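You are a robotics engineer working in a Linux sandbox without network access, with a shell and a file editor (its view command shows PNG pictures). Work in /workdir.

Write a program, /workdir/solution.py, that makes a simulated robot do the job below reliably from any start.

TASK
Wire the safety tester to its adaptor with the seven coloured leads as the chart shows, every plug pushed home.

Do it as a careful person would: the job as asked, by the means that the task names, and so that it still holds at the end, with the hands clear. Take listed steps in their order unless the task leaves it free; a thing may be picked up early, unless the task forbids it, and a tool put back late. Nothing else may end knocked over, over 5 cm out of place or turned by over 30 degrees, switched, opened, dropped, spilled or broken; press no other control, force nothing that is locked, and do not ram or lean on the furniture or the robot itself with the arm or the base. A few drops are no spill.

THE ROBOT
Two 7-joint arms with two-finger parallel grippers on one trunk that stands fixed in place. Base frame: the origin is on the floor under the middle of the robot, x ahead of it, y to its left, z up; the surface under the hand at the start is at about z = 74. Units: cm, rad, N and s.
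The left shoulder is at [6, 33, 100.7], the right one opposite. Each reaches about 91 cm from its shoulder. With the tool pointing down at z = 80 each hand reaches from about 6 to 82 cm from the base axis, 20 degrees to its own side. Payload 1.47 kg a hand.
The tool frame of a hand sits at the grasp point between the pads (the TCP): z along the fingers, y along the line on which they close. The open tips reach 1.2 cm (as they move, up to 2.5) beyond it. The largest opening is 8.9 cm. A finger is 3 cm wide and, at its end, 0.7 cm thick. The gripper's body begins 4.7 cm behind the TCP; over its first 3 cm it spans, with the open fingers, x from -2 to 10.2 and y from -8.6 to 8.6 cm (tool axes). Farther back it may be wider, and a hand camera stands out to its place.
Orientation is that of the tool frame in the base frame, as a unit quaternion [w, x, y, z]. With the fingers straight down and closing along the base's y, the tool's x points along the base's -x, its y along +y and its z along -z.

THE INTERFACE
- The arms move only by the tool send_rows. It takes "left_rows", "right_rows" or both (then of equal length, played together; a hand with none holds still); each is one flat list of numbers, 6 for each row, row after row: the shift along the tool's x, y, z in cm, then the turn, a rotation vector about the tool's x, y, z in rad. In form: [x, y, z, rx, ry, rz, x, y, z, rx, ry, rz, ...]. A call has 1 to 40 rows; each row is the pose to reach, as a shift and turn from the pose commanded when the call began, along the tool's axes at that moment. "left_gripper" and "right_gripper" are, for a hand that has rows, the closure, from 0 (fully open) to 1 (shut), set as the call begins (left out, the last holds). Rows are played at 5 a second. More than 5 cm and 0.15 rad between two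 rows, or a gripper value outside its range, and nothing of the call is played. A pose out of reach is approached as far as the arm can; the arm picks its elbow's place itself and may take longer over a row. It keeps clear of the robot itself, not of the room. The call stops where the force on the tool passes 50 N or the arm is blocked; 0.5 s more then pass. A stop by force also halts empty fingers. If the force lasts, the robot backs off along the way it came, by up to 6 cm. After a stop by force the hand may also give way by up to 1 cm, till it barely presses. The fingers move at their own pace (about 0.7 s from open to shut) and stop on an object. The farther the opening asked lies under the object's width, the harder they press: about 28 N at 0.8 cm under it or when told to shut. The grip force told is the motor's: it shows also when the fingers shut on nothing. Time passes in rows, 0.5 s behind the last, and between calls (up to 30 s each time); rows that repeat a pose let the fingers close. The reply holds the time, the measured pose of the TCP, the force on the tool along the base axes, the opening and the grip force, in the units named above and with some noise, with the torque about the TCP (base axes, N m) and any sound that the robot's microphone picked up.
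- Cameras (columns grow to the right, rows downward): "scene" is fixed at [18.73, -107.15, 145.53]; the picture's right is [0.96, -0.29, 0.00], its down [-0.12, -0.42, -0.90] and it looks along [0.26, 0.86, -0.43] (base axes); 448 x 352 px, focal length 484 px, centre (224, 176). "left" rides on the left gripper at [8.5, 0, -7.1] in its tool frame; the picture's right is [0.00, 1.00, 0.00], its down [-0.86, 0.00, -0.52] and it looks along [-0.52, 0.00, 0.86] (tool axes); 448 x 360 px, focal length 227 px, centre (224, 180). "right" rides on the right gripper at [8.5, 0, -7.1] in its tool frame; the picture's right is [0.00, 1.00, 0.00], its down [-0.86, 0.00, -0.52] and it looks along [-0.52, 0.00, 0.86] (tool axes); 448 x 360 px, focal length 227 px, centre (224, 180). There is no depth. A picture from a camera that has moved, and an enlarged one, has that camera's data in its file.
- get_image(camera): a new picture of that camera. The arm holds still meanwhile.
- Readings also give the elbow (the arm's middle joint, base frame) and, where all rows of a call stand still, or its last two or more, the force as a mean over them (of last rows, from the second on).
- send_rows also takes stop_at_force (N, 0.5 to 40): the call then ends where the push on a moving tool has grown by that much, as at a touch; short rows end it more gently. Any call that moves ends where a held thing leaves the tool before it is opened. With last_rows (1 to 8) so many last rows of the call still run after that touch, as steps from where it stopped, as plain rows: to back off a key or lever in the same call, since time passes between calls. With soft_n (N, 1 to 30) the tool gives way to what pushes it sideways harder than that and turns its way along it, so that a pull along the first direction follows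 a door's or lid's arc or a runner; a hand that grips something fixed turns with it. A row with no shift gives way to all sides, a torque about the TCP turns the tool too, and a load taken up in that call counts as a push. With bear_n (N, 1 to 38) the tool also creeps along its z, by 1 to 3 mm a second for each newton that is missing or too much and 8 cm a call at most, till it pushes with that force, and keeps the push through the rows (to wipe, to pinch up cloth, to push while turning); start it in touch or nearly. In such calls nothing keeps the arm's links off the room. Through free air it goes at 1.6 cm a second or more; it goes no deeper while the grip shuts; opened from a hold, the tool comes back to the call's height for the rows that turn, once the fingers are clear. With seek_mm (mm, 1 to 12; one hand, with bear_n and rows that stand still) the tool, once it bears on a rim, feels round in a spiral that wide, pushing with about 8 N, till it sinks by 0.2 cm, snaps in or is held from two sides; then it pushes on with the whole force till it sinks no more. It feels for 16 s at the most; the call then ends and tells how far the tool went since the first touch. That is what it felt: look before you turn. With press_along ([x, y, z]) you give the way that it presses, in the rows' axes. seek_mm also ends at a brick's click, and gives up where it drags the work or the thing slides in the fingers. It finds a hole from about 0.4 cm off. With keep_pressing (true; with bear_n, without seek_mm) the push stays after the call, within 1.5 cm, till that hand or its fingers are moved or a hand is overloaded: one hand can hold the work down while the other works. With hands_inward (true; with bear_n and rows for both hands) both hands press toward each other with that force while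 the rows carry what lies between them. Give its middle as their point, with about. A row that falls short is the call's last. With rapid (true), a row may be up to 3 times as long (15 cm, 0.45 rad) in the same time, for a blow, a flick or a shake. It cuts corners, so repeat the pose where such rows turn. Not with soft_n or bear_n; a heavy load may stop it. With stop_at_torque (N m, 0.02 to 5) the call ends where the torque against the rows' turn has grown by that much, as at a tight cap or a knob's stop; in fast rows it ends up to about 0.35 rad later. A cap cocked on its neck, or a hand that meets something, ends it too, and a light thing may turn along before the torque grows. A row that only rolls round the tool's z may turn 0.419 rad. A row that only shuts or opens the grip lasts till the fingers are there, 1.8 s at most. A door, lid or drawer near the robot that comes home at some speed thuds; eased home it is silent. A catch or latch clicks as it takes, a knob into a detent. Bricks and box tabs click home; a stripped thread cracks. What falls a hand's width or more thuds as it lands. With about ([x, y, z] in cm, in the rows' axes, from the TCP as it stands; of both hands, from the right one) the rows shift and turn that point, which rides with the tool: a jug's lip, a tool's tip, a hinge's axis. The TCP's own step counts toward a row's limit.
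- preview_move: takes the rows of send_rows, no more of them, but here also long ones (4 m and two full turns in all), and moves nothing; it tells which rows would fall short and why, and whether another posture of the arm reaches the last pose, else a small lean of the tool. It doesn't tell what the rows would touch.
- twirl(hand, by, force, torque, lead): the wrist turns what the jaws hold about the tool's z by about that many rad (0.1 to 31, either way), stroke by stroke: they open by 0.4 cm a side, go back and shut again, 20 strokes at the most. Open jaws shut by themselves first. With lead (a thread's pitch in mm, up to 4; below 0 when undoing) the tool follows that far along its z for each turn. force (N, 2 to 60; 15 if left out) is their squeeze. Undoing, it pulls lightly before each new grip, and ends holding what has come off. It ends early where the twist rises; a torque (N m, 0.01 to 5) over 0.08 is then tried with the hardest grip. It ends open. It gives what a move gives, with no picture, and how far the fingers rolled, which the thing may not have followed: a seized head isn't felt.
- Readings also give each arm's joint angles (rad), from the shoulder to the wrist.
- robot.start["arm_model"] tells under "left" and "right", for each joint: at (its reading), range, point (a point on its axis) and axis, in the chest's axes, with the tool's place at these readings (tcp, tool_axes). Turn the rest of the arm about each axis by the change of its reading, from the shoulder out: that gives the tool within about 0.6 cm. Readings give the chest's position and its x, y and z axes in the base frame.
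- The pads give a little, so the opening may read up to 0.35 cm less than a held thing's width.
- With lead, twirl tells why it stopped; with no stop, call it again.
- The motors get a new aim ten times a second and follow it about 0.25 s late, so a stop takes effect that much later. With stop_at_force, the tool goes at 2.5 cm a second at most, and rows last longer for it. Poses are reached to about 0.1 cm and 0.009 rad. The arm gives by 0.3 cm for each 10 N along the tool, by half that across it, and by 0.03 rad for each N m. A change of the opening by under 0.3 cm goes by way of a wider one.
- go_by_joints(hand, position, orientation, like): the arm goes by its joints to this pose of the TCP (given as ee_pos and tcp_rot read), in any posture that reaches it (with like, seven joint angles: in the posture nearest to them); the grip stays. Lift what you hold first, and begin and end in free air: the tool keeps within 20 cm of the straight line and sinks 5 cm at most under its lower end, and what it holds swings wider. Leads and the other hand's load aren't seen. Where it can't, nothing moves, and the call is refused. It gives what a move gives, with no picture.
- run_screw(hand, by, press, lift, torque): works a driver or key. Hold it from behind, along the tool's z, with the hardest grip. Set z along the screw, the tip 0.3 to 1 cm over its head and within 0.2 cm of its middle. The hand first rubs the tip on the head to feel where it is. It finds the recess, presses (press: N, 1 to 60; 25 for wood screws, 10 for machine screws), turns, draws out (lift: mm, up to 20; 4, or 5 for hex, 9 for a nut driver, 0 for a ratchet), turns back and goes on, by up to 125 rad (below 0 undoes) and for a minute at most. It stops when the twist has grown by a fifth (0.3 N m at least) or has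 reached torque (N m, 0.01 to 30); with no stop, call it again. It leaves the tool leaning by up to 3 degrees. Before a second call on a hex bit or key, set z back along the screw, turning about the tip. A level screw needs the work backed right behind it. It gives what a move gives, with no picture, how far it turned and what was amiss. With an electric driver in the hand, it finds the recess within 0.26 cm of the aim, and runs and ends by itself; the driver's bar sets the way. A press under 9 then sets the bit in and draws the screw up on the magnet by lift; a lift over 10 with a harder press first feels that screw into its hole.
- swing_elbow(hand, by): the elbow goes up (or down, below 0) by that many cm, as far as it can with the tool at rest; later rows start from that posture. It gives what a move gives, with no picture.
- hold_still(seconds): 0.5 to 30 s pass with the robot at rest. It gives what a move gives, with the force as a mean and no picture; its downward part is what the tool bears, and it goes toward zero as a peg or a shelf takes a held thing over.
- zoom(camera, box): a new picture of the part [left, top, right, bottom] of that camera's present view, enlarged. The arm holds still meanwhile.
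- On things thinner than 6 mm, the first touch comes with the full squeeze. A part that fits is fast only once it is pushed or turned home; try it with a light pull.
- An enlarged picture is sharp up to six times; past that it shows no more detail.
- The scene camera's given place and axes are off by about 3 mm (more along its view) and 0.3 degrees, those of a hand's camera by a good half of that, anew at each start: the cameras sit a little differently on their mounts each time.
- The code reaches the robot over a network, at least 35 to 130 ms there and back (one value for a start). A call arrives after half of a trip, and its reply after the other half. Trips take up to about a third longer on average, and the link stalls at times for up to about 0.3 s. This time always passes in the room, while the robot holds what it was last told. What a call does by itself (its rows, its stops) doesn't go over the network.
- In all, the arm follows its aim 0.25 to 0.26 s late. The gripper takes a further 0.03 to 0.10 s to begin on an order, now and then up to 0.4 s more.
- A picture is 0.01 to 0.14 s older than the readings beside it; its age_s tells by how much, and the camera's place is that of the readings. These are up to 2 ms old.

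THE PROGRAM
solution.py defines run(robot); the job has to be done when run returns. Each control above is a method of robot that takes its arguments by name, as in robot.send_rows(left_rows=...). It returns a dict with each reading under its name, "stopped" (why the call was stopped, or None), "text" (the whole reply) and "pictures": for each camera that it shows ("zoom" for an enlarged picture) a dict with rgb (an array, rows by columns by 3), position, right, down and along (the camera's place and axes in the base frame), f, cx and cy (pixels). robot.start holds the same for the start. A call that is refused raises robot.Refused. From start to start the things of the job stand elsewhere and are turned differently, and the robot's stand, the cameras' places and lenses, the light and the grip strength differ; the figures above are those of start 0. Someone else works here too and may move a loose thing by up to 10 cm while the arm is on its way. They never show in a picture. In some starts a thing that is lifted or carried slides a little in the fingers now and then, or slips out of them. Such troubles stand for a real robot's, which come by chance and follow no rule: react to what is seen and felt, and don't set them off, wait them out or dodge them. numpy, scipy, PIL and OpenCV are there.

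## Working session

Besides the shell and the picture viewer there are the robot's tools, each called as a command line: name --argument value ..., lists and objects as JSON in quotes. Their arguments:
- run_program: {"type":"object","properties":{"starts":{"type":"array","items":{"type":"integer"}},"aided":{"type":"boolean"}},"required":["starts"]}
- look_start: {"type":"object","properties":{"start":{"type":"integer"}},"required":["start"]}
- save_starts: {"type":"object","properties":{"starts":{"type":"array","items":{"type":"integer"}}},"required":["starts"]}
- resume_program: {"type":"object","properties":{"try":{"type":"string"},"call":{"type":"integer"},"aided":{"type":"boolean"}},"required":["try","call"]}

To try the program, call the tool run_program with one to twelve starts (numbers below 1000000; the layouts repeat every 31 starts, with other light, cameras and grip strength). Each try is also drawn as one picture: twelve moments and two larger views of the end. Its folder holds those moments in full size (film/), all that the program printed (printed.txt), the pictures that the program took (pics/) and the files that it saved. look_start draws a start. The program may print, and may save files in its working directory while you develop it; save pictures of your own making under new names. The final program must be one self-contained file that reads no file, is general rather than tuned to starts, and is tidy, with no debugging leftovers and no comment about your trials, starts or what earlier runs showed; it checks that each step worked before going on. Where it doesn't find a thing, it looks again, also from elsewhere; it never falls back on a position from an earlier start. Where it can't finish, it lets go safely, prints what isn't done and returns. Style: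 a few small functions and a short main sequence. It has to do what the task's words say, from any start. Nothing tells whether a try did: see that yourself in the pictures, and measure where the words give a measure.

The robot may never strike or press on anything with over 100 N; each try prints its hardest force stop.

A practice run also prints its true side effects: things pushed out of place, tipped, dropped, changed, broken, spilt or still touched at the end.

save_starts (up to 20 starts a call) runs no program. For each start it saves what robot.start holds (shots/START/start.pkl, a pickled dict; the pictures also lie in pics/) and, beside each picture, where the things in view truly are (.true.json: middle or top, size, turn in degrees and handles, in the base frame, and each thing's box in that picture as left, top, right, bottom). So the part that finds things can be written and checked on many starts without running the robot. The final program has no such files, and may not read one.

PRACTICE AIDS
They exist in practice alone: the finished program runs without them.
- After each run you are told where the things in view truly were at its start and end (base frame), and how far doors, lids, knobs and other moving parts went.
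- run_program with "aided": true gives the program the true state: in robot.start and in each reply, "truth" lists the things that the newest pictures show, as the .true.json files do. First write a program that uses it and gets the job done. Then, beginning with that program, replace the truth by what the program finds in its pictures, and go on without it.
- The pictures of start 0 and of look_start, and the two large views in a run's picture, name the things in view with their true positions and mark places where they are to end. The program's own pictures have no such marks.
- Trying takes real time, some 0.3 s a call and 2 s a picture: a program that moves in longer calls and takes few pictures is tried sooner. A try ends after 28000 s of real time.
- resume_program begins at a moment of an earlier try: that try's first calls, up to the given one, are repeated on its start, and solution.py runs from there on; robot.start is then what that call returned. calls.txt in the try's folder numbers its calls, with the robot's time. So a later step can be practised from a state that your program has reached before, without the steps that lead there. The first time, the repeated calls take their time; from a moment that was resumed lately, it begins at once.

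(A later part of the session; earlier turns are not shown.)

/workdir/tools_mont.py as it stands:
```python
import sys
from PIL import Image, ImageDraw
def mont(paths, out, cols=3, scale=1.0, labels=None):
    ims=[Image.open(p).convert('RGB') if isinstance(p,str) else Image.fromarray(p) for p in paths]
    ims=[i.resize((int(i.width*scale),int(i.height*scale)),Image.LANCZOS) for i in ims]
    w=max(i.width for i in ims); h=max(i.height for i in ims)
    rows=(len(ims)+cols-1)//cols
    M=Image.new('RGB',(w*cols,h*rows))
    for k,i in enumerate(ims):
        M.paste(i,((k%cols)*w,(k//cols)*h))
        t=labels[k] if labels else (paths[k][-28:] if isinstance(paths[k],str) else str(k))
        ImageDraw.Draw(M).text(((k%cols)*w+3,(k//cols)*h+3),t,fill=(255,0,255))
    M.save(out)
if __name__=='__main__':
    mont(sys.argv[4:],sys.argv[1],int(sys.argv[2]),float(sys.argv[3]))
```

```bash
cd /workdir && cat src/50_job.py
```

```text
# ---------------------------------------------------------------- the job

SURVEY_ZOOMS = ([15, 25, 240, 206], [208, 25, 433, 206])
HOVER_ZOOM, GRIP_ZOOM, SOCKET_ZOOM = [112, 60, 336, 240], [149, 170, 299, 290], [140, 105, 308, 240]

# Where the hands watch the bench from: how far before the panels, how far to each side, at what lean.
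VIEWPOINTS = ((29, 21, 0.2), (26, 32, 0.25), (27, 19, -0.05))
MAX_STEPS, MAX_SWINGS, PATIENCE = 100, 6, 9


def locate_boxes(arms):
    """Spots both boxes from afar, then measures each with the camera of the hand on its side."""
    for x, spread, lean in ((44, 15, 0.45), (38, 20, 0.5), (50, 16, 0.55)):
        arms.move_both({hand: [pose_at((x, SIDE[hand] * spread, CLEAR_Z + 3), 0, lean)] for hand in HANDS}, WORK_GAP)
        boxes = spot_boxes([arms.look(hand, [0, 0, 448, 360]) for hand in HANDS])
        for hand in HANDS if boxes else ():
            arms.approach(hand, pose_at(boxes[hand].middle + (-16, 0, 11.5), 0, 0.65))
            boxes[hand] = measure_box(arms.look(hand, SOCKET_ZOOM), boxes[hand])
        if boxes and all(boxes.values()):
            return boxes
    return None


class Wiring:
    """The state of the job and the steps that advance it."""

    def __init__(self, arms, boxes):
        self.arms, self.boxes = arms, boxes
        self.middle = (boxes["left"].middle + boxes["right"].middle) / 2
        self.order, self.away = [], {}
        self.swings, self.stalls, self.tangled = Counter(), Counter(), set()
        self.tried = {colour: [] for colour in CHART}

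    def open_sides(self, colour):
        return [side for side in SIDE if colour not in self.boxes[side].filled]

    def missing(self):
        return [(colour, side) for colour in CHART for side in self.open_sides(colour)]

    # Looking

    def survey(self, back, spread, lean):
        arms, (x, y, _) = self.arms, self.middle
        watch = {hand: eased(hand, pose_at((x - back, y + SIDE[hand] * spread, SURVEY_Z), 0, lean)) for hand in HANDS}
        arms.move_both({hand: [arms.raised(hand), watch[hand]] for hand in HANDS}, WORK_GAP)
        arms.mend_posture(watch)
        views = [arms.look(hand, zoom, self.boxes.values()) for hand in HANDS for zoom in SURVEY_ZOOMS]
        return Sight(views, (x - 46, y - 60), (x + 16, y + 56))

    def loose(self, sight, colour):
        plugs = [plug for plug in sight.plugs(colour) if tries_at(self.tried[colour], plug.at) < 3]
        return plugs[:len(self.open_sides(colour))]

    def inspect(self, hand, pose, zoom):
        return Sight([self.arms.look(hand, zoom, self.boxes.values())], pose[:2] - 12, pose[:2] + 12, close=True)

    def hover(self, hand, pose):
        """Looks at the bench from just above a grip."""
        self.arms.approach(hand, at_height(pose, CLEAR_Z), at_height(pose, HOVER_Z), gap=WORK_GAP)
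        return self.inspect(hand, pose, HOVER_ZOOM)

    # Choosing

    def wired(self):
        return [colour for colour in CHART if not self.open_sides(colour)]

    def queue(self):
        return list(filter(self.open_sides, self.order))

    def ahead_of(self, colour):
        return self.queue()[:self.queue().index(colour)]

    def errands(self, sight, colour, plugs, away=0):
        """Allots a lead's loose plugs to the boxes, the one farther left to the tester."""
        ends = dict(zip(self.open_sides(colour), sorted(plugs, key=lambda plug: -plug.at[1])))
        pair = {side: ends.get(side) or self.boxes[side].plug(colour) for side in SIDE}
        earlier = self.wired() + self.ahead_of(colour)
        return [Errand(sight, self.boxes, plug, side, pair[OTHER[side]], earlier, self.tried[colour], away)
                for side, plug in ends.items()]

    def clearing_errand(self, sight):
        """The outermost plug that has to be swung aside for a lead that goes in before its own, if any."""
        for colour in self.queue()[::-1]:
            away = self.away[colour]
            errands = self.errands(sight, colour, self.loose(sight, colour), away)[::away]
            rooms = [clearance(self.boxes, self.ahead_of(colour), errand.plug.at) for errand in errands]
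            if min(rooms, default=np.inf) < TOO_NEAR and self.swings[colour] < MAX_SWINGS:
                self.swings[colour] += 1
                return errands[0] if rooms[0] < TOO_NEAR + OUTER else errands[-1]
        return None

    def wiring_errand(self, sight):
        """The next lead's plug to move now. If one isn't seen from anywhere, its cable's end stands in."""
        colour = self.queue()[0]
        sides = self.open_sides(colour)
        if self.stalls[colour] % PATIENCE == 0:
            self.tried[colour].clear()
        self.stalls[colour] += 1
        for viewpoint in VIEWPOINTS[1:]:
            if len(self.loose(sight, colour)) < len(sides):
                sight = self.survey(*viewpoint)
        plugs = self.loose(sight, colour)
        if len(plugs) < len(sides):
            plugs.append(sight.far_end(colour, plugs[0].at if plugs else self.boxes[OTHER[sides[0]]].socket(colour)))
            NOTE('far end', colour, plugs[-1] and (plugs[-1].at, plugs[-1].yaw))
        return max(self.errands(sight, colour, filter(None, plugs)), default=None, key=lambda errand: (
            (errand.plug.match > 0) == self.stalls[colour] % 2,
            errand.ready, -errand.failures, apart(errand.plug.at, errand.socket)))

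    # Handling

    def step(self):
        """Moves one plug: out of an earlier lead's way, home if it can go there, else to a better place."""
        sight = self.survey(*VIEWPOINTS[0])
        plugs = [plug for colour in CHART for plug in self.loose(sight, colour)]
        NOTE('loose', ' '.join('%s(%.0f,%.0f %.1f m%.1f)' % (p.colour[:3], *p.at[:2], p.yaw, p.match) for p in plugs))
        if not self.order:
            self.order, self.away = wiring_order(self.boxes, plugs)
            NOTE('order', self.order, self.away)
        self.order.sort(key=lambda colour: self.stalls[colour] // (2 * PATIENCE))
        self.tangled |= {plug.colour for plug in plugs if clearance(self.boxes, self.wired(), plug.at) < 1}
        errand = self.clearing_errand(sight) or self.wiring_errand(sight)
        if errand and not self.fetch(errand):
            errand.tried.append(errand.plug.at)

    def fetch(self, errand, looks=2):
        """Takes a close look at a plug and delivers it; true if it went home.

        A hemmed-in plug is first drawn back a little, then gripped as best it can be, then drawn far out.
        """
        NOTE('advance', errand.colour, errand.side, errand.plug.at, '%.2f' % errand.plug.yaw, 'ready', errand.ready, errand.grip(), errand.takers, 'stalls', self.stalls[errand.colour], 'fails', errand.failures, 'for', self.queue()[0], 'tangled', errand.colour in self.tangled)
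        if not errand.plug.match or not errand.grip() or errand.failures > 1:
            self.draw_out(errand, short=errand.plug.match > 0 and not errand.failures)
            return False
        hand, flip = errand.grip()
        close = self.hover(hand, eased(hand, grip_on(errand.plug, flip)))
        plug = min(close.plugs(errand.colour), key=lambda seen: apart(seen.at, errand.plug.at), default=None)
        if plug is None or apart(plug.at, errand.plug.at) > 3.5:
            NOTE('moved', plug and (plug.at, plug.yaw))
            return False
        if apart(plug.at, errand.plug.at) > 2 or abs(wrap(plug.yaw - errand.plug.yaw)) > 0.5:
            NOTE('moved', plug and (plug.at, plug.yaw))
            return looks > 1 and self.fetch(errand.revised(plug), looks - 1)
        grips = {hold: eased_grip(hand, plug, flip, hold) for hold in HOLDS}
        hold = min((hold for hold in HOLDS if hold == HOLDS[0] or fits(hand, grips[hold], self.boxes)),
                   key=lambda hold: hindrance(close, plug, hold))
        NOTE('close', plug.at, '%.2f m%.2f' % (plug.yaw, plug.match), 'hold', hold, 'hindrance', [hindrance(close, plug, h) for h in HOLDS])
        if hindrance(close, plug, hold) and not errand.failures:
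            self.draw_out(errand.revised(plug), short=True)
            return False
        return self.deliver(errand, hand, grips[hold], flip, hold)

    def deliver(self, errand, hand, grip, flip, hold):
        """Takes a plug to its socket if it can go there from this grip, else to a better place; true if home."""
        if not self.take(hand, grip, flip, hold, errand.colour):
            self.arms.let_go(hand)
            return False
        if hold == HOLDS[0] and errand.direct(hand, flip) and self.plug_in(hand, errand.colour, errand.side):
            return True
        self.lay_down(hand, errand.resting_pose(hand, flip, hold), grip, flip)
        return False

    def take(self, hand, grip, flip, hold, colour):
        """Grips a plug, checks its width and colour and slides it out from under anything on its other end."""
        if not within(self.arms.close_on(hand, grip), BODY_WIDTH, BODY_DIAGONAL):
            return False
        out = np.cos(flip) * np.sign(hold)
        self.arms.wary = colour in self.tangled
        return (has_colour(self.inspect(hand, grip, GRIP_ZOOM), colour, grip, flip, hold)
                and self.arms.move(hand, shifted(grip, 2 * out, up=0.6), shifted(grip, 3 * out, up=3), step=2))

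    def carry(self, hand, goal, height, run_in=0.0):
        """Takes what a hand holds over to a pose, above the other plugs and well in front of the boxes.

        A tangled lead is kept low, so that it lifts no other.
        """
        here, lane = self.arms.goal[hand], self.middle[0] - 10
        height = LOW_Z if self.arms.wary else height
        over = [eased(hand, pose_at((min(pose[0], lane), pose[1], height), pose[3]))
                for pose in (here, shifted(goal, -run_in))]
        lifted = at_height(here, max(height - 4, here[2] + 1.5))
        return self.arms.approach(hand, lifted, *over, shifted(goal, up=1.5), goal, step=3.2)

    def lay_down(self, hand, pose, origin, flip):
        """Lays the held plug at a pose, trailing its cable; if that won't let it get there, back where it was."""
        arms, run_in = self.arms, 4 * np.cos(flip)
        for place in (pose, origin):
            if place is not None and arms.holds(hand) and self.carry(hand, shifted(place, up=0.2), HOVER_Z, run_in):
                NOTE('lay_down', place, 'gap %.2f' % arms.gap(hand), place is pose)
                arms.let_go(hand)
                return
        NOTE('lay_down', pose, 'gap %.2f' % arms.gap(hand), False)
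        arms.set_down(hand)

    def plug_in(self, hand, colour, side):
        """Feels the held plug into its socket and pushes until it snaps; else backs off with it."""
        arms, box = self.arms, self.boxes[side]
        seat = grip_on(box.plug(colour))
        ready = shifted(seat, -PIN - 0.8, up=0.1)
        if not self.carry(hand, ready, CLEAR_Z) or arms.gap(hand) < BODY_WIDTH[0]:
            NOTE('lost on the way gap %.2f' % arms.gap(hand), arms.reading[f"{hand}_force"])
            return False
        arms.trim(hand, ready)
        if not arms.insert(hand, seat):
            arms.look(hand, [168, 215, 280, 305])  # DEV
            arms.move(hand, shifted(ready, -1), step=1.5)
            return False
        NOTE('seated', (arms.pose(hand) - seat)[:4])
        box.middle[1] += 0.7 * np.clip(arms.pose(hand)[1] - seat[1], -0.2, 0.2)
        box.filled.add(colour)
        self.stalls[colour] -= self.stalls[colour] % PATIENCE
        arms.let_go(hand, RELEASE_GAP)
        return True

    def draw_out(self, errand, short):
        """Pulls a plug that can't be gripped into the open by a free stretch of its cable."""
        pinches = errand.pinches(13 if short else 27)[:8]
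        places = errand.tow_places(short)
        tows = ((pinch, errand.tow(places, *pinch)) for pinch in pinches)
        pinch, path = next((tow for tow in tows if tow[1]), (None, None))
        NOTE('draw_out', errand.colour, len(pinches), pinch, path and path[-1])
        if path is None:
            return
        arms, (hand, spot, _, _) = self.arms, pinch
        pose = pinch_near(self.hover(hand, spot), errand.colour, hand, spot, self.boxes)
        held = pose is not None and within(arms.close_on(hand, pose), (CABLE_WIDTH, BODY_WIDTH[1]))
        arms.wary = True
        if not (held and arms.approach(hand, *path, step=1.5)):
            errand.tried.append(spot[:3])
        NOTE('towed', held, 'evidence %.2f' % (pose is not None), arms.pose(hand), arms.reading['stopped'])
        arms.let_go(hand)

    def press_home(self, box, colour):
        """Takes hold of a plug that went in and presses it home; false if a deeper grip doesn't find it either."""
        arms, seat = self.arms, grip_on(box.plug(colour))
        hand = takers(seat)[0]
        arms.approach(hand, arms.raised(hand), at_height(seat, CLEAR_Z), gap=RELEASE_GAP)
        for depth in (0, 0.5):
            there = arms.close_on(hand, shifted(seat, up=-depth)) > BODY_WIDTH[0]
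            if there and arms.holds(hand):
                arms.press(hand, seat, FIRM)
            NOTE('press', colour, box.side, 'gap %.2f' % arms.gap(hand), (arms.pose(hand) - seat)[:4])
            arms.let_go(hand, RELEASE_GAP)
            if there:
                return True
        return False

    def press_all(self):
        """Presses each plug that went in; one that is gone counts as loose again."""
        for box in self.boxes.values():
            for colour in sorted(box.filled, key=lambda colour: box.socket(colour)[1]):
                if not self.press_home(box, colour):
                    box.filled.remove(colour)

    def complete(self):
        """Works until all plugs are in; goes over them then, and whenever one may have been pulled."""
        for _ in range(MAX_STEPS):
            if self.missing() and not self.arms.strained:
                self.step()
                continue
            self.arms.strained = False
            self.press_all()
            if not (self.missing() or self.arms.strained):
                return


def run(robot):
    arms, job = Arms(robot), None
    try:
        arms.mend_posture(REST)
        boxes = locate_boxes(arms)
        if boxes:
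            job = Wiring(arms, boxes)
            job.complete()
    except robot.Refused as refusal:
        print("The robot refused a move:", refusal)
    arms.park()
    if job is None:
        print("Not done: the tester and the adaptor weren't found.")
    elif job.missing():
        print("Not plugged in:", ", ".join(f"{colour} at the {BOX_NAME[side]}" for colour, side in job.missing()))
    else:
        print("All fourteen plugs are home.")
```

```bash
cd /workdir && cat brief.py at.py maps.py | head -90; grep -n "" runs/028_start115/log.txt | sed -n '1,10p' | cut -c1-200; ls runs/028_start115
```

```text
"""python3 brief.py RUN [first last]: one line a step"""
import sys,re
L=open('runs/'+sys.argv[1]+'/log.txt').read().split('\n'); steps=[]; n=0
def nums(s): return [float(x) for x in re.findall(r'-?\d+\.?\d*(?:e-?\d+)?',s)]
for l in L:
    if re.match(r'\d+ ',l):
        n=int(l.split()[0])
        if steps:
            if 'heard: pop' in l: steps[-1]+=' POP@%d'%n
            if 'thud' in l: steps[-1]+=' THUD@%d'%n
            if ' go_b ' in l: steps[-1]+=' MEND'
            if 'out of reach' in l: steps[-1]+=' REACH@%d'%n
            if 'left the tool' in l: steps[-1]+=' SLIP@%d'%n
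            if 'changed by as much' in l: steps[-1]+=' touch@%d(%s)'%(n,l.split()[3].replace('>approach','').split('>')[-2])
            if re.search(r"passed its limit|blocked",l): steps[-1]+=' STOP@%d(%s)'%(n,l.split()[3][-18:])
        continue
    w=l.split()
    if len(w)<2: continue
    k=w[1]
    if k=='loose': steps.append('%d/%d'%(len(steps),n))
    elif k=='advance':
        v=nums(l[l.index('['):]); f=w[w.index('for')+1]; g=re.search(r"\('(\w)\w+', ([\d.]+)\)",l)
        steps[-1]+=' %s>%s (%.0f,%.0f %.1f)%s'%(w[2][:3],w[3][0].upper(),v[0],v[1],v[3],' for '+f[:3] if f!=w[2] else '' if 'ready True' in l else ' nr')+(' '+g[1]+('f' if g[2]!='0' else '') if g else ' nohand')+(' T' if 'tangled True' in l else '')
    elif k=='close':
        if 'hindrance' in l:
            h=[int(x) for x in re.findall(r'\d+',l[l.index('hindrance'):].replace('int64',''))]
            if h[0]: steps[-1]+=' HIND%s hold%s'%(''.join(str(min(x,9)) for x in h),w[w.index('hold')+1])
        else: steps[-1]+=(' COVERED' if 'covered True' in l else '')+(' CROWDED' if 'crowded True' in l else '')
    elif k=='moved': steps[-1]+=' moved'+('None' if 'None' in l else '')
    elif k=='close_on':
        v=nums(l)
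        if not 1.1<v[0]<1.3: steps[-1]+=' g%.2f'%v[0]
    elif k=='held': steps[-1]+='' if float(w[3])>.4 else ' own%s'%w[3]
    elif k=='seek': v=nums(l); steps[-1]+='' if 'True' in l else ' noseek(%.1f,%.1f,%.1f)'%tuple(v[:3])
    elif k=='seated': steps[-1]+=' HOME'
    elif k=='lay_down': v=nums(l); steps[-1]+=' lay(None)' if 'None' in l else ' lay(%.0f,%.0f %.1f)'%(v[0],v[1],v[3])+('' if 'True' in l else 'FAILED')
    elif k=='lost': steps[-1]+=' LOST g%s'%w[6]
    elif k=='draw_out': steps[-1]+=' draw[%s]'%w[3]+(' none' if 'None' in l else '')
    elif k=='towed': v=nums(l); steps[-1]+=(' tow(%.0f,%.0f)'%(v[1],v[2]) if w[2]=='True' else ' notow e%.1f'%v[0])
    elif k=='far': steps[-1]+=' FAR'+('None' if 'None' in l else '')
    elif k=='hooked': steps[-1]+=' HOOK'
    elif k=='press': steps[-1]+=' P' if 1<float(w[5])<1.35 else ' PRESS(%s %s %s)'%(w[2],w[3],w[5])
a,z=(int(sys.argv[2]),int(sys.argv[3])) if len(sys.argv)>2 else (0,99)
print('\n'.join(steps[a:z]))
"""python3 at.py BATCH start:call,call ... : the last picture at or before each call, with the finger footprints of the next close_on"""
import sys,re
from off import *
from tools_mont import mont
ims=[];lab=[]
for a in sys.argv[2:]:
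    s,cs=a.split(':'); d='runs/%s_start%s'%(sys.argv[1],s); sh=shots(d); L=open(d+'/log.txt').read().split('\n')
    for c in map(int,cs.split(',')):
        p,m=[x for x in sh if x[1]['n']<=c][-1]; v=view(p); im=v.rgb.astype(np.uint8).copy()
        for l in L:
            if re.match(r'\d+ t',l) and m['n']<int(l.split()[0])<=m['n']+2 and "stop_at_force" in l and 'close_on' in l:
                g=re.search(r'[lr] \[([-\d.]+), ([-\d.]+), ([-\d.]+)\] y([-\d.]+)',l); x,y,z,yaw=map(float,g.groups())
                for sd in (1,-1):
                    q=np.array([x,y,74.4])+np.array([(-1.5,sd*1.2,0),(1.5,sd*1.2,0),(1.5,sd*1.9,0),(-1.5,sd*1.9,0)])@turned(yaw).T
                    cv2.polylines(im,[(v.project(q)).astype(np.int32)],True,(255,0,255),1)
                s+=' z%.1f'%z
        ims.append(im); lab.append('%s %d'%(s,m['n'])); s=s.split()[0]
cols=3 if len(ims)<=6 else 4 if len(ims)<=12 else 5 if len(ims)<=20 else 6
mont(ims,'tmp/a.png',cols,min(1,1700/448/cols),lab)
"""python3 maps.py RUN first last | RUN a,b,c : top-down composites of each step's first survey -> tmp/a.png"""
import sys,re
from off import *
from tools_mont import mont
def surveys(d):
    sh=[(p,m) for p,m in shots(d) if 'survey' in m['why'] and '_errand' not in m['why']]
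    return [sh[i:i+4] for i in range(0,len(sh)-3,4)]
def getboxes(d):
    sh=[s for s in shots(d) if 'locate_boxes' in s[1]['why']][-4:]
    if not sh: return getboxes('runs/'+open('tmp/last_boxes').read())
    b=spot_boxes([view(p) for p,_ in sh[:2]]); return {h:measure_box(view(sh[2+i][0]),b[h]) for i,h in enumerate(HANDS)}
def topdown(ss,c,cell=.2,W=43,z=74.6):
    vs=[view(p) for p,_ in ss]; g=lattice(np.arange(c[0]+6,c[0]-33,-cell),np.arange(c[1]+W,c[1]-W,-cell),z)[:,:,0]
    best=Sight(vs,(0,0),(1,1)).best(g); im=np.zeros(g.shape,np.uint8)
    for i,v in enumerate(vs):
        for k in range(3): im[best==i,k]=v.sample(v.rgb[...,k],g[best==i])
    return im
if __name__=='__main__':
    d='runs/'+sys.argv[1]; b=getboxes(d); c=(b['left'].middle+b['right'].middle)/2; S=surveys(d)
    ks=list(range(int(sys.argv[2]),min(int(sys.argv[3]),len(S)))) if len(sys.argv)>3 else [int(k) for k in sys.argv[2].split(',')]
    cell=.2 if len(ks)>12 else .15
    mont([topdown(S[k],c,cell) for k in ks],'tmp/a.png',4 if len(ks)>12 else 3,1,['%d/%d'%(k,S[k][0][1]['n']) for k in ks]); print(len(S))
1:001 t1.9 r1(1.3) mend_posture>ask go_b n0 {'hand': 'left', 'position': [42.0, 20.0, 106.0], 'orientation': [0.0, -0.0, 1.0, 0.0], 'like': [0.35, -0.6, 0.25, 2.2, 0.1, 1.5, -2.6]} l [42.01, 19.98, 10
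2:002 t3.9 r2(1.1) mend_posture>ask go_b n0 {'hand': 'right', 'position': [42.0, -20.0, 106.0], 'orientation': [0.0, -0.0, 1.0, 0.0], 'like': [0.35, -0.6, 0.25, 2.2, 0.1, 1.5, -2.6]} r [42.05, -19.98,
3:003 t5.2 r3(1.0) locate_boxes>ask send n4  l [43.94, 15.11, 93.97] y0.01 F[0.9, 0.1, 0.0] g2.34 j [ 0.3  2.6 -2.4] | r [43.97, -15.1, 93.96] y-0.00 F[-0.2, 1.0, -0.6] g2.35 j [ 0.3  2.6 -2.4] 
4:004 zoom {'camera': 'left', 'box': [0, 0, 448, 360]} locate_boxes>ask
5:005 zoom {'camera': 'right', 'box': [0, 0, 448, 360]} locate_boxes>ask
6:006 t6.8 r7(1.2) locate_boxes>approach>ask send n4  l [53.69, 2.01, 89.93] y0.01 F[0.2, 0.1, -0.3] g2.34 j [ 0.2  2.2 -1.6] | r [43.94, -28.08, 94.02] y-0.02 F[-0.4, 0.3, 0.7] g2.35 j [ 0.2  2.8 -2.
7:007 zoom {'camera': 'left', 'box': [140, 105, 308, 240]} locate_boxes>ask
8:008 t8.3 r9(1.2) locate_boxes>approach>ask send n3  l [53.75, 8.1, 90.98] y0.00 F[1.3, 0.9, -0.6] g2.34 j [ 0.1  2.3 -1.7] | r [53.81, -22.11, 90.16] y-0.00 F[-0.3, 0.0, 0.3] g2.35 j [-0.3  2.5 -1.9
9:009 zoom {'camera': 'right', 'box': [140, 105, 308, 240]} locate_boxes>ask
10:010 t11.2 r11(1.5) complete>step>survey>ask send n7  l [40.76, 10.99, 110.06] y0.00 F[-0.2, -0.2, 0.4] g2.34 j [ 0.3  2.1 -2.6] | r [40.67, -31.03, 110.01] y-0.09 F[-0.1, -0.9, 0.0] g2.35 j [ 0.2  
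calls.txt
film
film.png
log.txt
pics
printed.txt
solution.py
t004.json
t005.json
t007.json
t009.json
t011.json
t012.json
t013.json
t014.json
t016.json
t021.json
t027.json
t028.json
t029.json
t030.json
t032.json
t037.json
t043.json
t044.json
t045.json
t046.json
t048.json
t053.json
t059.json
t060.json
t061.json
t062.json
t064.json
t069.json
t075.json
t076.json
t077.json
t078.json
t080.json
t085.json
t091.json
t092.json
t093.json
t094.json
t096.json
t101.json
t1010.json
t1011.json
t1012.json
t1013.json
t1015.json
t1016.json
t1017.json
t1018.json
t1020.json
t1021.json
t1022.json
t1023.json
t1025.json
t1035.json
t1036.json
t1037.json
t1038.json
t1040.json
t1041.json
t1042.json
t1043.json
t1045.json
t1046.json
t1047.json
t1048.json
t1050.json
t1060.json
t1061.json
t1062.json
t1063.json
t1065.json
t1066.json
t1067.json
t1068.json
t107.json
t1070.json
t1071.json
t1072.json
t1073.json
t1075.json
t108.json
t1082.json
t1083.json
t1084.json
t1085.json
t1087.json
t1088.json
t1089.json
t109.json
t1090.json
t1092.json
t1093.json
t1094.json
t1095.json
t1097.json
t110.json
t1108.json
t1109.json
t1110.json
t1111.json
t1113.json
t1114.json
t1115.json
t1116.json
t1118.json
t1119.json
t112.json
t1120.json
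t1121.json
t1123.json
t1132.json
t1133.json
t1134.json
t1135.json
t1137.json
t1138.json
t1139.json
t1140.json
t1142.json
t1143.json
t1144.json
t1145.json
t1147.json
t1154.json
t1155.json
t1156.json
t1157.json
t1159.json
t1160.json
t1161.json
t1162.json
t1164.json
t1165.json
t1166.json
t1167.json
t1169.json
t1178.json
t1179.json
t118.json
t1180.json
t1181.json
t1183.json
t1184.json
t1185.json
t1186.json
t1188.json
t1189.json
t1190.json
t1191.json
t1193.json
t1202.json
t1203.json
t1204.json
t1205.json
t1207.json
t1208.json
t1209.json
t1210.json
t1212.json
t1213.json
t1214.json
t1215.json
t1217.json
t1227.json
t1228.json
t1229.json
t1230.json
t1232.json
t1233.json
t1234.json
t1235.json
t1237.json
t1238.json
t1239.json
t1240.json
t1242.json
t1246.json
t1247.json
t1248.json
t1249.json
t1251.json
t1252.json
t1253.json
t1254.json
t1256.json
t1257.json
t1258.json
t1259.json
t126.json
t1261.json
t1265.json
t1266.json
t1267.json
t1268.json
t127.json
t1270.json
t1271.json
t1272.json
t1273.json
t1275.json
t1276.json
t1277.json
t1278.json
t128.json
t1280.json
t1285.json
t1286.json
t1287.json
t1288.json
t129.json
t1290.json
t1291.json
t1292.json
t1293.json
t1295.json
t1296.json
t1297.json
t1298.json
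t1300.json
t1304.json
t1305.json
t1306.json
t1307.json
t1309.json
t131.json
t1310.json
t1311.json
t1312.json
t1314.json
t1315.json
t1316.json
t1317.json
t1319.json
t1323.json
t1324.json
t1325.json
t1326.json
t1328.json
t1329.json
t1330.json
t1331.json
t1333.json
t1334.json
t1335.json
t1336.json
t1338.json
t1342.json
t1343.json
t1344.json
t1345.json
t1347.json
t1348.json
t1349.json
t1350.json
t1352.json
t1353.json
t1354.json
t1355.json
t1357.json
t1361.json
t1362.json
t1363.json
t1364.json
t1366.json
t1367.json
t1368.json
t1369.json
t137.json
t1371.json
t1372.json
t1373.json
t1374.json
t1376.json
t1380.json
t1381.json
t1382.json
t1383.json
t1385.json
t1386.json
t1387.json
t1388.json
t1390.json
t1391.json
t1392.json
t1393.json
t1395.json
t1399.json
t1400.json
t1401.json
t1402.json
t1404.json
t1405.json
t1406.json
t1407.json
t1409.json
t1410.json
t1411.json
t1412.json
t1414.json
t1418.json
t1419.json
t1420.json
t1421.json
t1423.json
t1424.json
t1425.json
t1426.json
t1428.json
t1429.json
t1430.json
t1431.json
t1433.json
t1437.json
t1438.json
t1439.json
t144.json
t1440.json
t1442.json
t1443.json
t1444.json
t1445.json
t1447.json
t1448.json
t1449.json
t145.json
t1450.json
t1452.json
t1456.json
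t1457.json
t1458.json
t1459.json
t146.json
t1461.json
t1462.json
t1463.json
t1464.json
t1466.json
t1467.json
t1468.json
t1469.json
t147.json
t1471.json
t1475.json
t1476.json
t1477.json
t1478.json
t1480.json
t1484.json
t149.json
t1490.json
t1491.json
t1492.json
t1493.json
t1495.json
t1499.json
t1506.json
t1507.json
t1508.json
t1509.json
t1511.json
t1518.json
t1519.json
t1520.json
t1521.json
t1523.json
t153.json
t1532.json
t1533.json
t1534.json
t1535.json
t1537.json
t1545.json
t1546.json
t1547.json
t1548.json
t1550.json
t1551.json
t1552.json
t1553.json
t1555.json
t1556.json
t1557.json
t1558.json
t1560.json
t1561.json
t1562.json
t1563.json
t1565.json
t1566.json
t1567.json
t1568.json
t1570.json
t1571.json
t1572.json
t1573.json
t1575.json
t1576.json
t1577.json
t1578.json
t1580.json
t1581.json
t1582.json
t1583.json
t1585.json
t1586.json
t1587.json
t1588.json
t1590.json
t1591.json
t1592.json
t1593.json
t1595.json
t1596.json
t1597.json
t1598.json
t160.json
t1600.json
t1601.json
t1602.json
t1603.json
t1605.json
t1606.json
t1607.json
t1608.json
t161.json
t1610.json
t1611.json
t1612.json
t1613.json
t1615.json
t1616.json
t1617.json
t1618.json
t162.json
t1620.json
t1621.json
t1622.json
t1623.json
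t1625.json
t1626.json
t1627.json
t1628.json
t163.json
t1630.json
t1631.json
t1632.json
t1633.json
t1635.json
t1636.json
t1637.json
t1638.json
t1640.json
t1648.json
t1649.json
t165.json
t1650.json
t1651.json
t1653.json
t1661.json
t1662.json
t1663.json
t1664.json
t1666.json
t1675.json
t1676.json
t1677.json
t1678.json
t1680.json
t1681.json
t1682.json
t1683.json
t1685.json
t1686.json
t1687.json
t1688.json
t169.json
t1690.json
t1691.json
t1692.json
t1693.json
t1695.json
t1696.json
t1697.json
t1698.json
t1700.json
t1701.json
t1702.json
t1703.json
t1705.json
t1706.json
t1707.json
t1708.json
t1710.json
t1711.json
t1712.json
t1713.json
t1715.json
t1716.json
t1717.json
t1718.json
t1720.json
t1721.json
t1722.json
t1723.json
t1725.json
t1726.json
t1727.json
t1728.json
t1730.json
t1731.json
t1732.json
t1733.json
t1735.json
t1736.json
t1737.json
t1738.json
t1740.json
t1741.json
t1742.json
t1743.json
t1745.json
t1746.json
t1747.json
t1748.json
t1750.json
t1751.json
t1752.json
t1753.json
t1755.json
t1756.json
t1757.json
t1758.json
t1760.json
t1761.json
t1762.json
t1763.json
t1765.json
t1766.json
t1767.json
t1768.json
t177.json
t1770.json
t1778.json
t1779.json
t178.json
t1780.json
t1781.json
t1783.json
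t179.json
t1791.json
t1792.json
t1793.json
t1794.json
t1796.json
t180.json
t1804.json
t1805.json
t1806.json
t1807.json
t1809.json
t1810.json
t1811.json
t1812.json
t1815.json
t1816.json
t1817.json
t1818.json
t182.json
t1820.json
t1828.json
t1829.json
t1830.json
t1831.json
t1833.json
t1834.json
t1835.json
t1836.json
t1838.json
t1839.json
t1840.json
t1841.json
t1843.json
t1851.json
t1852.json
t1853.json
t1854.json
t1856.json
t1857.json
t1858.json
t1859.json
t1861.json
t1862.json
t1863.json
t1864.json
t1866.json
t1874.json
t1875.json
t1876.json
t1877.json
t1879.json
t188.json
t1880.json
t1881.json
t1882.json
t1884.json
t1885.json
t1886.json
t1887.json
t1889.json
t1898.json
t1899.json
t1900.json
t1901.json
t1903.json
t1904.json
t1905.json
t1906.json
t1908.json
t1909.json
t1910.json
t1911.json
t1913.json
t1921.json
t1922.json
t1923.json
t1924.json
t1926.json
t1927.json
t1928.json
t1929.json
t1931.json
t1932.json
t1933.json
t1934.json
t1936.json
t194.json
t1944.json
t1945.json
t1946.json
t1947.json
t1949.json
t195.json
t1957.json
t1958.json
t1959.json
t196.json
t1960.json
t1962.json
t197.json
t1970.json
t1971.json
t1972.json
t1973.json
t1975.json
t199.json
t204.json
t211.json
t212.json
t213.json
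t214.json
t216.json
t220.json
t227.json
t228.json
t229.json
t230.json
t232.json
t307.json
t308.json
t309.json
t310.json
t312.json
t313.json
t314.json
t315.json
t317.json
t318.json
t319.json
t320.json
t322.json
t331.json
t332.json
t333.json
t334.json
t336.json
t337.json
t338.json
t339.json
t341.json
t342.json
t343.json
t344.json
t346.json
t355.json
t356.json
t357.json
t358.json
t360.json
t361.json
t362.json
t363.json
t365.json
t366.json
t367.json
t368.json
t370.json
t374.json
t375.json
t376.json
t377.json
t379.json
t380.json
t381.json
t382.json
t384.json
t385.json
t386.json
t387.json
t389.json
t397.json
t398.json
t399.json
t400.json
t402.json
t403.json
t404.json
t405.json
t407.json
t408.json
t409.json
t410.json
t412.json
t421.json
t422.json
t423.json
t424.json
t426.json
t427.json
t428.json
t429.json
t431.json
t432.json
t433.json
t434.json
t436.json
t440.json
t441.json
t442.json
t443.json
t445.json
t446.json
t447.json
t448.json
t450.json
t451.json
t452.json
t453.json
t455.json
t463.json
t464.json
t465.json
t466.json
t468.json
t469.json
t470.json
t471.json
t473.json
t474.json
t475.json
t476.json
t478.json
t487.json
t488.json
t489.json
t490.json
t492.json
t493.json
t494.json
t495.json
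t498.json
t499.json
t500.json
t501.json
t503.json
t510.json
t511.json
t512.json
t513.json
t515.json
t516.json
t517.json
t518.json
t521.json
t522.json
t523.json
t524.json
t526.json
t533.json
t534.json
t535.json
t536.json
t538.json
t539.json
t540.json
t541.json
t543.json
t544.json
t545.json
t546.json
t548.json
t557.json
t558.json
t559.json
t560.json
t562.json
t563.json
t564.json
t565.json
t567.json
t568.json
t569.json
t570.json
t572.json
t579.json
t580.json
t581.json
t582.json
t584.json
t585.json
t586.json
t587.json
t589.json
t590.json
t591.json
t592.json
t594.json
t601.json
t602.json
t603.json
t604.json
t606.json
t607.json
t608.json
t609.json
t611.json
t612.json
t613.json
t614.json
t616.json
t624.json
t625.json
t626.json
t627.json
t629.json
t630.json
t631.json
t632.json
t634.json
t635.json
t636.json
t637.json
t639.json
t648.json
t649.json
t650.json
t651.json
t653.json
t654.json
t655.json
t656.json
t658.json
t659.json
t660.json
t661.json
t663.json
t670.json
t671.json
t672.json
t673.json
t675.json
t676.json
t677.json
t678.json
t680.json
t681.json
t682.json
t683.json
t685.json
t689.json
t690.json
t691.json
t692.json
t694.json
t695.json
t696.json
t697.json
t699.json
t700.json
t701.json
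t702.json
t704.json
t708.json
t709.json
t710.json
t711.json
t713.json
t714.json
t715.json
t716.json
t718.json
t719.json
t720.json
t721.json
t723.json
t730.json
t731.json
t732.json
t733.json
t735.json
t736.json
t737.json
t738.json
t740.json
t741.json
t742.json
t743.json
t745.json
t753.json
t754.json
t755.json
t756.json
t758.json
t759.json
t760.json
t761.json
t763.json
t764.json
t765.json
t766.json
t768.json
t777.json
t778.json
t779.json
t780.json
t782.json
t783.json
t784.json
t785.json
t787.json
t788.json
t789.json
t790.json
t792.json
t801.json
t802.json
t803.json
t804.json
t806.json
t807.json
t808.json
t809.json
t811.json
t812.json
t813.json
t814.json
t816.json
t824.json
t825.json
t826.json
t827.json
t829.json
t830.json
t831.json
t832.json
t834.json
t835.json
t836.json
t837.json
t839.json
t849.json
t850.json
t851.json
t852.json
t854.json
t855.json
t856.json
t857.json
t859.json
t860.json
t861.json
t862.json
t864.json
t871.json
t872.json
t873.json
t874.json
t876.json
t877.json
t878.json
t879.json
t881.json
t882.json
t883.json
t884.json
t886.json
t893.json
t894.json
t895.json
t896.json
t898.json
t899.json
t900.json
t901.json
t903.json
t904.json
t905.json
t906.json
t908.json
t915.json
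t916.json
t917.json
t918.json
t920.json
t921.json
t922.json
t923.json
t925.json
t926.json
t927.json
t928.json
t930.json
t938.json
t939.json
t940.json
t941.json
t943.json
t944.json
t945.json
t946.json
t948.json
t949.json
t950.json
t951.json
t953.json
t960.json
t961.json
t962.json
t963.json
t965.json
t966.json
t967.json
t968.json
t970.json
t971.json
t972.json
t973.json
t975.json
t984.json
t985.json
t986.json
t987.json
t989.json
t990.json
t991.json
t992.json
t994.json
t995.json
t996.json
t997.json
t999.json
```

```bash
cd /workdir && python3 brief.py 028_start115 0 15; awk '/^22[5-9] |^2[3-5][0-9] /,/^256 /' runs/028_start115/log.txt | sed -n '1,45p' | cut -c1-330
```

```text
0/14 gre>L (58,13 -0.1) for bro l lay(56,18 0.3)
1/30 gre>R (58,8 -0.1) for bro l lay(52,11 0.2)
2/46 whi>L (64,-3 -0.3) for bro r lay(45,21 0.7)
3/62 whi>R (62,-8 -0.2) for bro r lay(57,14 0.4)
4/78 yel>R (63,-20 -0.2) for bro r lay(44,-30 -1.3)
5/94 yel>L (64,-15 -0.2) for bro r lay(57,-23 -0.9)
6/110 bro>L (55,-5 -0.2) l HOME
7/129 bro>R (54,-9 -0.3) r HOME
8/147 yel>L (57,-25 -0.9) r HOME
9/163 yel>R (45,-32 -1.4) r HOME
10/180 whi>R (58,15 1.2) nr l lay(43,-14 -0.7)
11/197 whi>L (46,22 1.5) l lay(46,-5 -0.4) MEND
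12/214 whi>R (44,-15 -0.8) r HOME
13/230 whi>L (50,-9 -0.0) r T STOP@236(>take>close_on>ask) g0.01 g0.01 PRESS(yellow left 0.01) THUD@245 g0.01 PRESS(yellow left 0.01) touch@258(press) P g0.01 PRESS(white right 0.01) g0.01 PRESS(white right 0.01) g0.01 PRESS(yellow right 0.01) g0.01 PRESS(yellow right 0.01) g0.01 PRESS(brown right 0.01) g0.01 PRESS(brown right 0.01)
14/310 FAR bro>R (59,-34 0.6) rf draw[8] g0.01 notow e1.0
225 t349.9 r453(3.2) te>step>fetch>deliver>plug_in>let_go>ask send n3 {'stop_at_force': 5} r [67.25, -27.69, 90.9] y0.01 F[0.8, -0.7, -1.4] g1.99 j [-0.1  1.4 -3. ] 
226 t352.4 r455(2.2) complete>step>survey>ask send n9  l [40.81, 11.02, 109.91] y-0.00 F[-0.4, -0.8, 0.5] g2.41 j [ 0.5  2.1 -2.5] | r [40.68, -30.97, 109.92] y-0.09 F[-0.4, -0.3, -0.1] g2.38 j [-0.1  2.3 -3. ] 
227 zoom {'camera': 'left', 'box': [15, 25, 240, 206]} complete>step>survey>ask
228 zoom {'camera': 'left', 'box': [208, 25, 433, 206]} complete>step>survey>ask
229 zoom {'camera': 'right', 'box': [15, 25, 240, 206]} complete>step>survey>ask
230 zoom {'camera': 'right', 'box': [208, 25, 433, 206]} complete>step>survey>ask
   # loose blu(68,-51 0.3 m0.8) blu(66,-46 0.3 m0.8) gre(57,19 0.3 m0.9) gre(54,11 0.2 m0.9) red(56,-30 0.5 m0.9) red(58,-35 0.5 m0.8) bla(65,21 0.1 m0.9) bla(64,26 0.1 m0.9) whi(50,-9 -0.0 m0.6)
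   # advance white left [49.98 -9.02 74.6 ] -0.04 ready True ('right', 0) ['right'] stalls 1 fails 0 for white tangled True
231 t355.9 r461(2.1) complete>step>fetch>hover>approach>ask send n8  l [40.84, 20.99, 109.95] y-0.00 F[0.0, 0.0, -0.9] g2.41 j [ 0.5  2.2 -2.7] | r [48.67, -8.93, 86.3] y-0.04 F[-0.3, -0.1, -0.4] g2.38 j [ 0.2  2.1 -2.5] 
232 zoom {'camera': 'right', 'box': [112, 60, 336, 240]} complete>step>fetch>hover>inspect>ask
   # close [50.18 -9.28 74.6 ] -0.04 m0.68 hold -1.3 hindrance [np.int64(0), np.int64(0), np.int64(4), np.int64(4)]
233 t357.6 r463(1.2) ete>step>fetch>deliver>take>close_on>ask send n3  r [48.98, -9.27, 79.31] y-0.04 F[0.1, -0.6, 0.2] g2.38 j [ 0.2  2.2 -2.5] 
234 t359.2 r465(1.9) ete>step>fetch>deliver>take>close_on>ask send n1 {'stop_at_force': 5} r [49.01, -9.25, 76.86] y-0.04 F[0.4, 0.1, 1.1] g2.38 j [ 0.2  2.2 -2.4] 
235 t359.9 r466(1.1) tep>fetch>deliver>take>close_on>trim>ask send n1  r [48.9, -9.22, 76.91] y-0.04 F[1.6, -0.1, 1.0] g2.38 j [ 0.2  2.2 -2.4] 
236 t360.9 r469(2.8) ete>step>fetch>deliver>take>close_on>ask send n1  r [48.62, -9.29, 76.83] y-0.04 F[0.1, -0.5, -1.8] g0.01 j [ 0.2  2.2 -2.4] ['stopped in row 1 (right hand): the force on the tool passed its limit at 52 N (the readings are from after the stop); the commanded pose is now the measured one']
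   # close_on gap 0.01 [0.1, -0.5, -1.8]
237 t362.2 r473(3.5) complete>step>fetch>deliver>let_go>ask send n1  r [48.77, -9.29, 77.0] y-0.04 F[0.8, 0.7, 0.3] g0.01 j [ 0.2  2.2 -2.4] 
238 t368.4 r493(20.9) complete>step>fetch>deliver>let_go>ask send n4 {'stop_at_force': 5} r [48.64, -9.21, 91.12] y-0.04 F[-0.6, -0.1, -0.3] g0.01 j [ 0.1  2.1 -2.5] 
239 t370.3 r499(5.5) mplete>press_all>press_home>approach>ask send n6  l [40.88, 26.32, 109.97] y-0.00 F[0.6, 0.2, 1.1] g2.02 j [ 0.4  2.2 -2.8] | r [67.02, -3.56, 91.17] y-0.01 F[0.1, -0.3, 0.5] g0.01 j [ 0.3  1.  -2.6] 
240 t371.6 r502(3.3) mplete>press_all>press_home>close_on>ask send n3  r [67.13, -3.59, 83.57] y-0.01 F[0.0, 0.9, -0.6] g0.01 j [ 0.3  1.1 -2.6] 
241 t372.4 r504(2.0) e>press_all>press_home>close_on>trim>ask send n1  r [66.94, -3.52, 83.34] y-0.01 F[0.4, -0.5, 0.3] g0.01 j [ 0.3  1.1 -2.6] 
242 t373.8 r509(4.7) mplete>press_all>press_home>close_on>ask send n1 {'stop_at_force': 5} r [66.99, -3.58, 81.19] y-0.01 F[-0.1, 0.0, -0.7] g0.01 j [ 0.3  1.2 -2.6] 
243 t374.6 r511(2.3) e>press_all>press_home>close_on>trim>ask send n1  r [67.02, -3.56, 80.77] y-0.01 F[-0.7, 0.6, 0.2] g0.01 j [ 0.3  1.2 -2.6] 
244 t380.1 r530(18.8) mplete>press_all>press_home>close_on>ask send n1  r [67.02, -3.56, 80.78] y-0.01 F[-0.1, -0.7, -0.1] g0.01 j [ 0.3  1.2 -2.6] 
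   # close_on gap 0.01 [-0.1, -0.7, -0.1]
   # press yellow left gap 0.01 [ 0.04  0.02 -0.02 -0.01]
245 t385.7 r546(16.3) complete>press_all>press_home>let_go>ask send n1  r [67.02, -3.56, 80.78] y-0.01 F[-0.2, -0.8, 0.8] g0.01 j [ 0.3  1.2 -2.6] ['heard: rip, thud, thud']
246 t390.4 r550(3.5) complete>press_all>press_home>let_go>ask send n3 {'stop_at_force': 5} r [66.91, -3.61, 91.35] y-0.01 F[0.0, -0.2, -0.3] g0.01 j [ 0.3  1.  -2.6] 
247 t391.6 r551(1.4) mplete>press_all>press_home>close_on>ask send n3  r [67.13, -3.63, 83.13] y-0.01 F[-0.6, 0.0, 0.2] g0.01 j [ 0.2  1.1 -2.6] 
248 t392.3 r552(0.6) e>press_all>press_home>close_on>trim>ask send n1  r [66.98, -3.57, 82.8] y-0.01 F[0.8, 0.0, 0.9] g0.01 j [ 0.2  1.1 -2.6] 
249 t393.8 r553(1.0) mplete>press_all>press_home>close_on>ask send n1 {'stop_at_force': 5} r [67.0, -3.5, 80.69] y-0.01 F[0.1, 0.5, -0.5] g0.01 j [ 0.2  1.2 -2.5] 
250 t394.5 r553(0.6) e>press_all>press_home>close_on>trim>ask send n1  r [66.91, -3.57, 80.26] y-0.01 F[0.2, 0.3, 0.5] g0.01 j [ 0.2  1.2 -2.5] 
251 t400.1 r557(3.2) mplete>press_all>press_home>close_on>ask send n1  r [66.97, -3.6, 80.24] y-0.01 F[1.0, 1.0, 0.2] g0.01 j [ 0.2  1.2 -2.5] 
   # close_on gap 0.01 [1.0, 1.0, 0.2]
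   # press yellow left gap 0.01 [-0.01 -0.02 -0.56 -0.  ]
252 t405.6 r560(3.0) complete>press_all>press_home>let_go>ask send n1  r [66.97, -3.6, 80.24] y-0.01 F[-0.1, 0.4, -0.4] g0.01 j [ 0.2  1.2 -2.5] 
253 t410.6 r563(3.1) complete>press_all>press_home>let_go>ask send n4 {'stop_at_force': 5} r [66.95, -3.62, 91.32] y-0.01 F[-0.3, -0.1, 0.0] g0.01 j [ 0.3  1.  -2.6] 
254 t413.9 r564(1.8) mplete>press_all>press_home>approach>ask send n10  l [67.07, 10.34, 91.0] y-0.00 F[0.2, -0.7, -0.3] g2.02 j [ 0.4  1.2 -2.8] | r [66.98, -19.42, 91.31] y0.00 F[-0.1, -0.3, 0.1] g0.01 j [-0.   1.4 -2.8] 
255 t415.2 r566(1.2) mplete>press_all>press_home>close_on>ask send n3  l [67.08, 10.41, 83.37] y-0.00 F[-0.1, -0.2, -0.1] g2.02 j [ 0.4  1.3 -2.8] 
256 t416.7 r567(0.9) mplete>press_all>press_home>close_on>ask send n1 {'stop_at_force': 5} l [67.05, 10.45, 80.84] y-0.00 F[0.5, 0.1, -0.6] g2.02 j [ 0.4  1.4 -2.8] 
257 t417.7 r567(0.9) mplete>press_all>press_home>close_on>ask send n1  l [67.04, 10.38, 80.87] y-0.00 F[-0.4, -1.9, 0.3] g1.21 j [ 0.4  1.4 -2.8] 
   # close_on gap 1.21 [-0.4, -1.9, 0.3]
258 t419.5 r569(1.6) complete>press_all>press_home>press>ask send n8 {'stop_at_force': 17} l [67.09, 10.38, 80.9] y-0.00 F[-2.4, -0.7, 0.9] g1.21 j [ 0.4  1.3 -2.8] ["stopped in row 6 (left hand): the force on the tool changed by as much as was asked; the commanded pose now lies on the row's line, as far along as the tool got"]
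   # press brown left gap 1.21 [ 0.08 -0.04  0.1   0.  ]
259 t421.6 r570(1.4) complete>press_all>press_home>let_go>ask send n1  l [67.1, 10.48, 80.74] y-0.00 F[0.0, -0.3, -0.7] g1.98 j [ 0.4  1.3 -2.8] 
```

View /workdir/runs/028_start115/film.png

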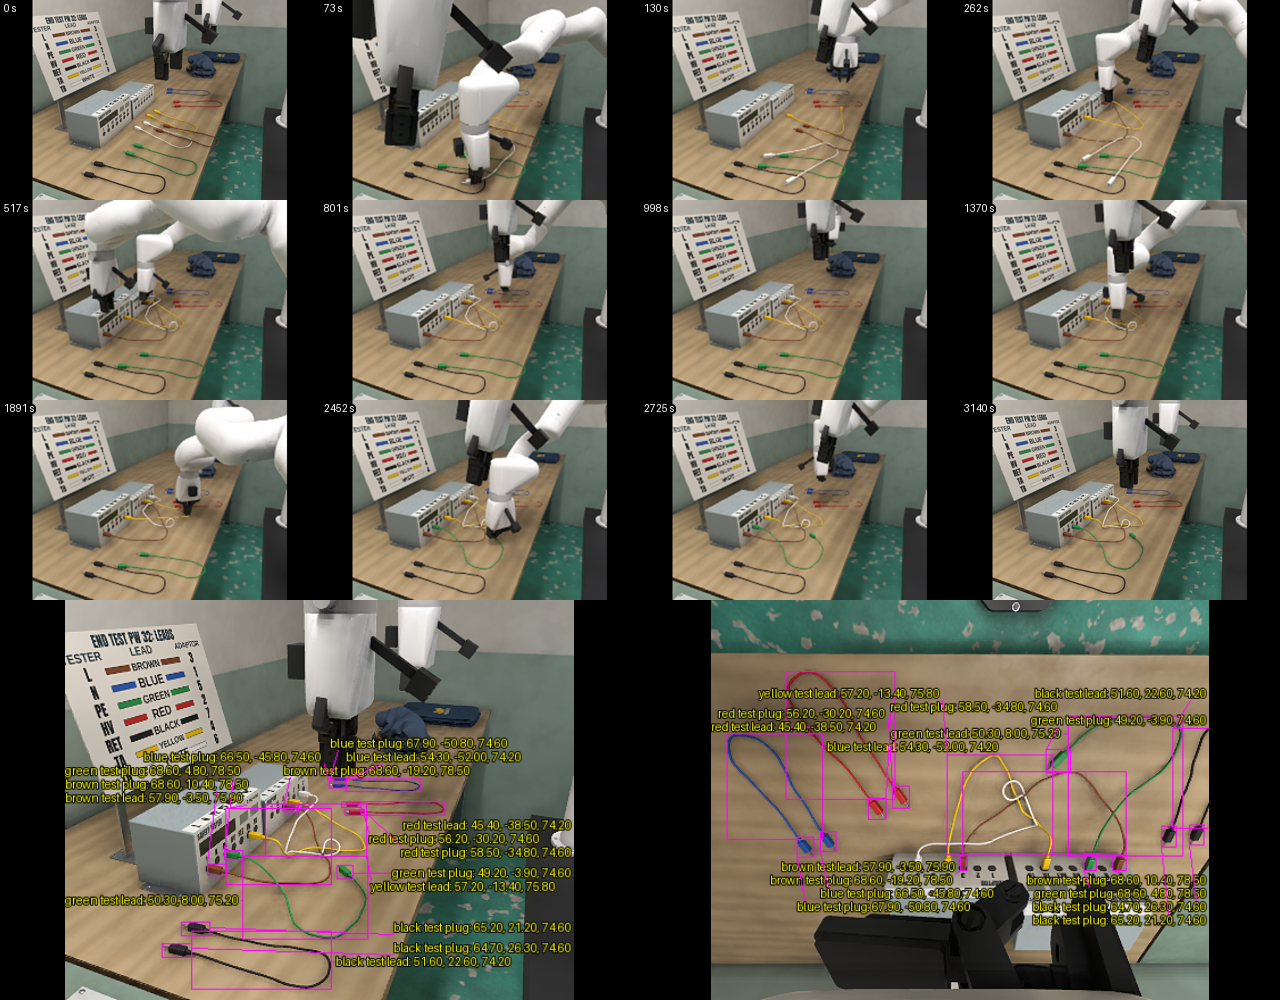

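```bash
cd /workdir && python3 at.py 028 115:220,229,232,309,310,336 && grep -E "^(236|237|244|245) " runs/028_start115/calls.txt | cut -c1-700; grep -E "^[0-9]+ t" runs/028_start115/log.txt | grep -o " r \[[^|]*" | grep -o "g[0-9.]* j" | uniq -c | tail -30
```

```text
236 360.9 s send_rows
237 362.2 s send_rows
244 380.1 s send_rows
245 385.7 s send_rows
      1 g8.89 j
      8 g2.35 j
      1 g2.39 j
      1 g2.36 j
      3 g1.16 j
      7 g2.39 j
      3 g1.21 j
      7 g2.39 j
      3 g1.21 j
      7 g2.37 j
      3 g1.22 j
     10 g2.39 j
      4 g1.20 j
      2 g2.01 j
      4 g2.40 j
      4 g1.20 j
      2 g1.99 j
      4 g2.43 j
      5 g1.17 j
      2 g2.00 j
      8 g2.40 j
      3 g1.25 j
      1 g1.18 j
      2 g1.99 j
      5 g2.38 j
    664 g0.01 j
```

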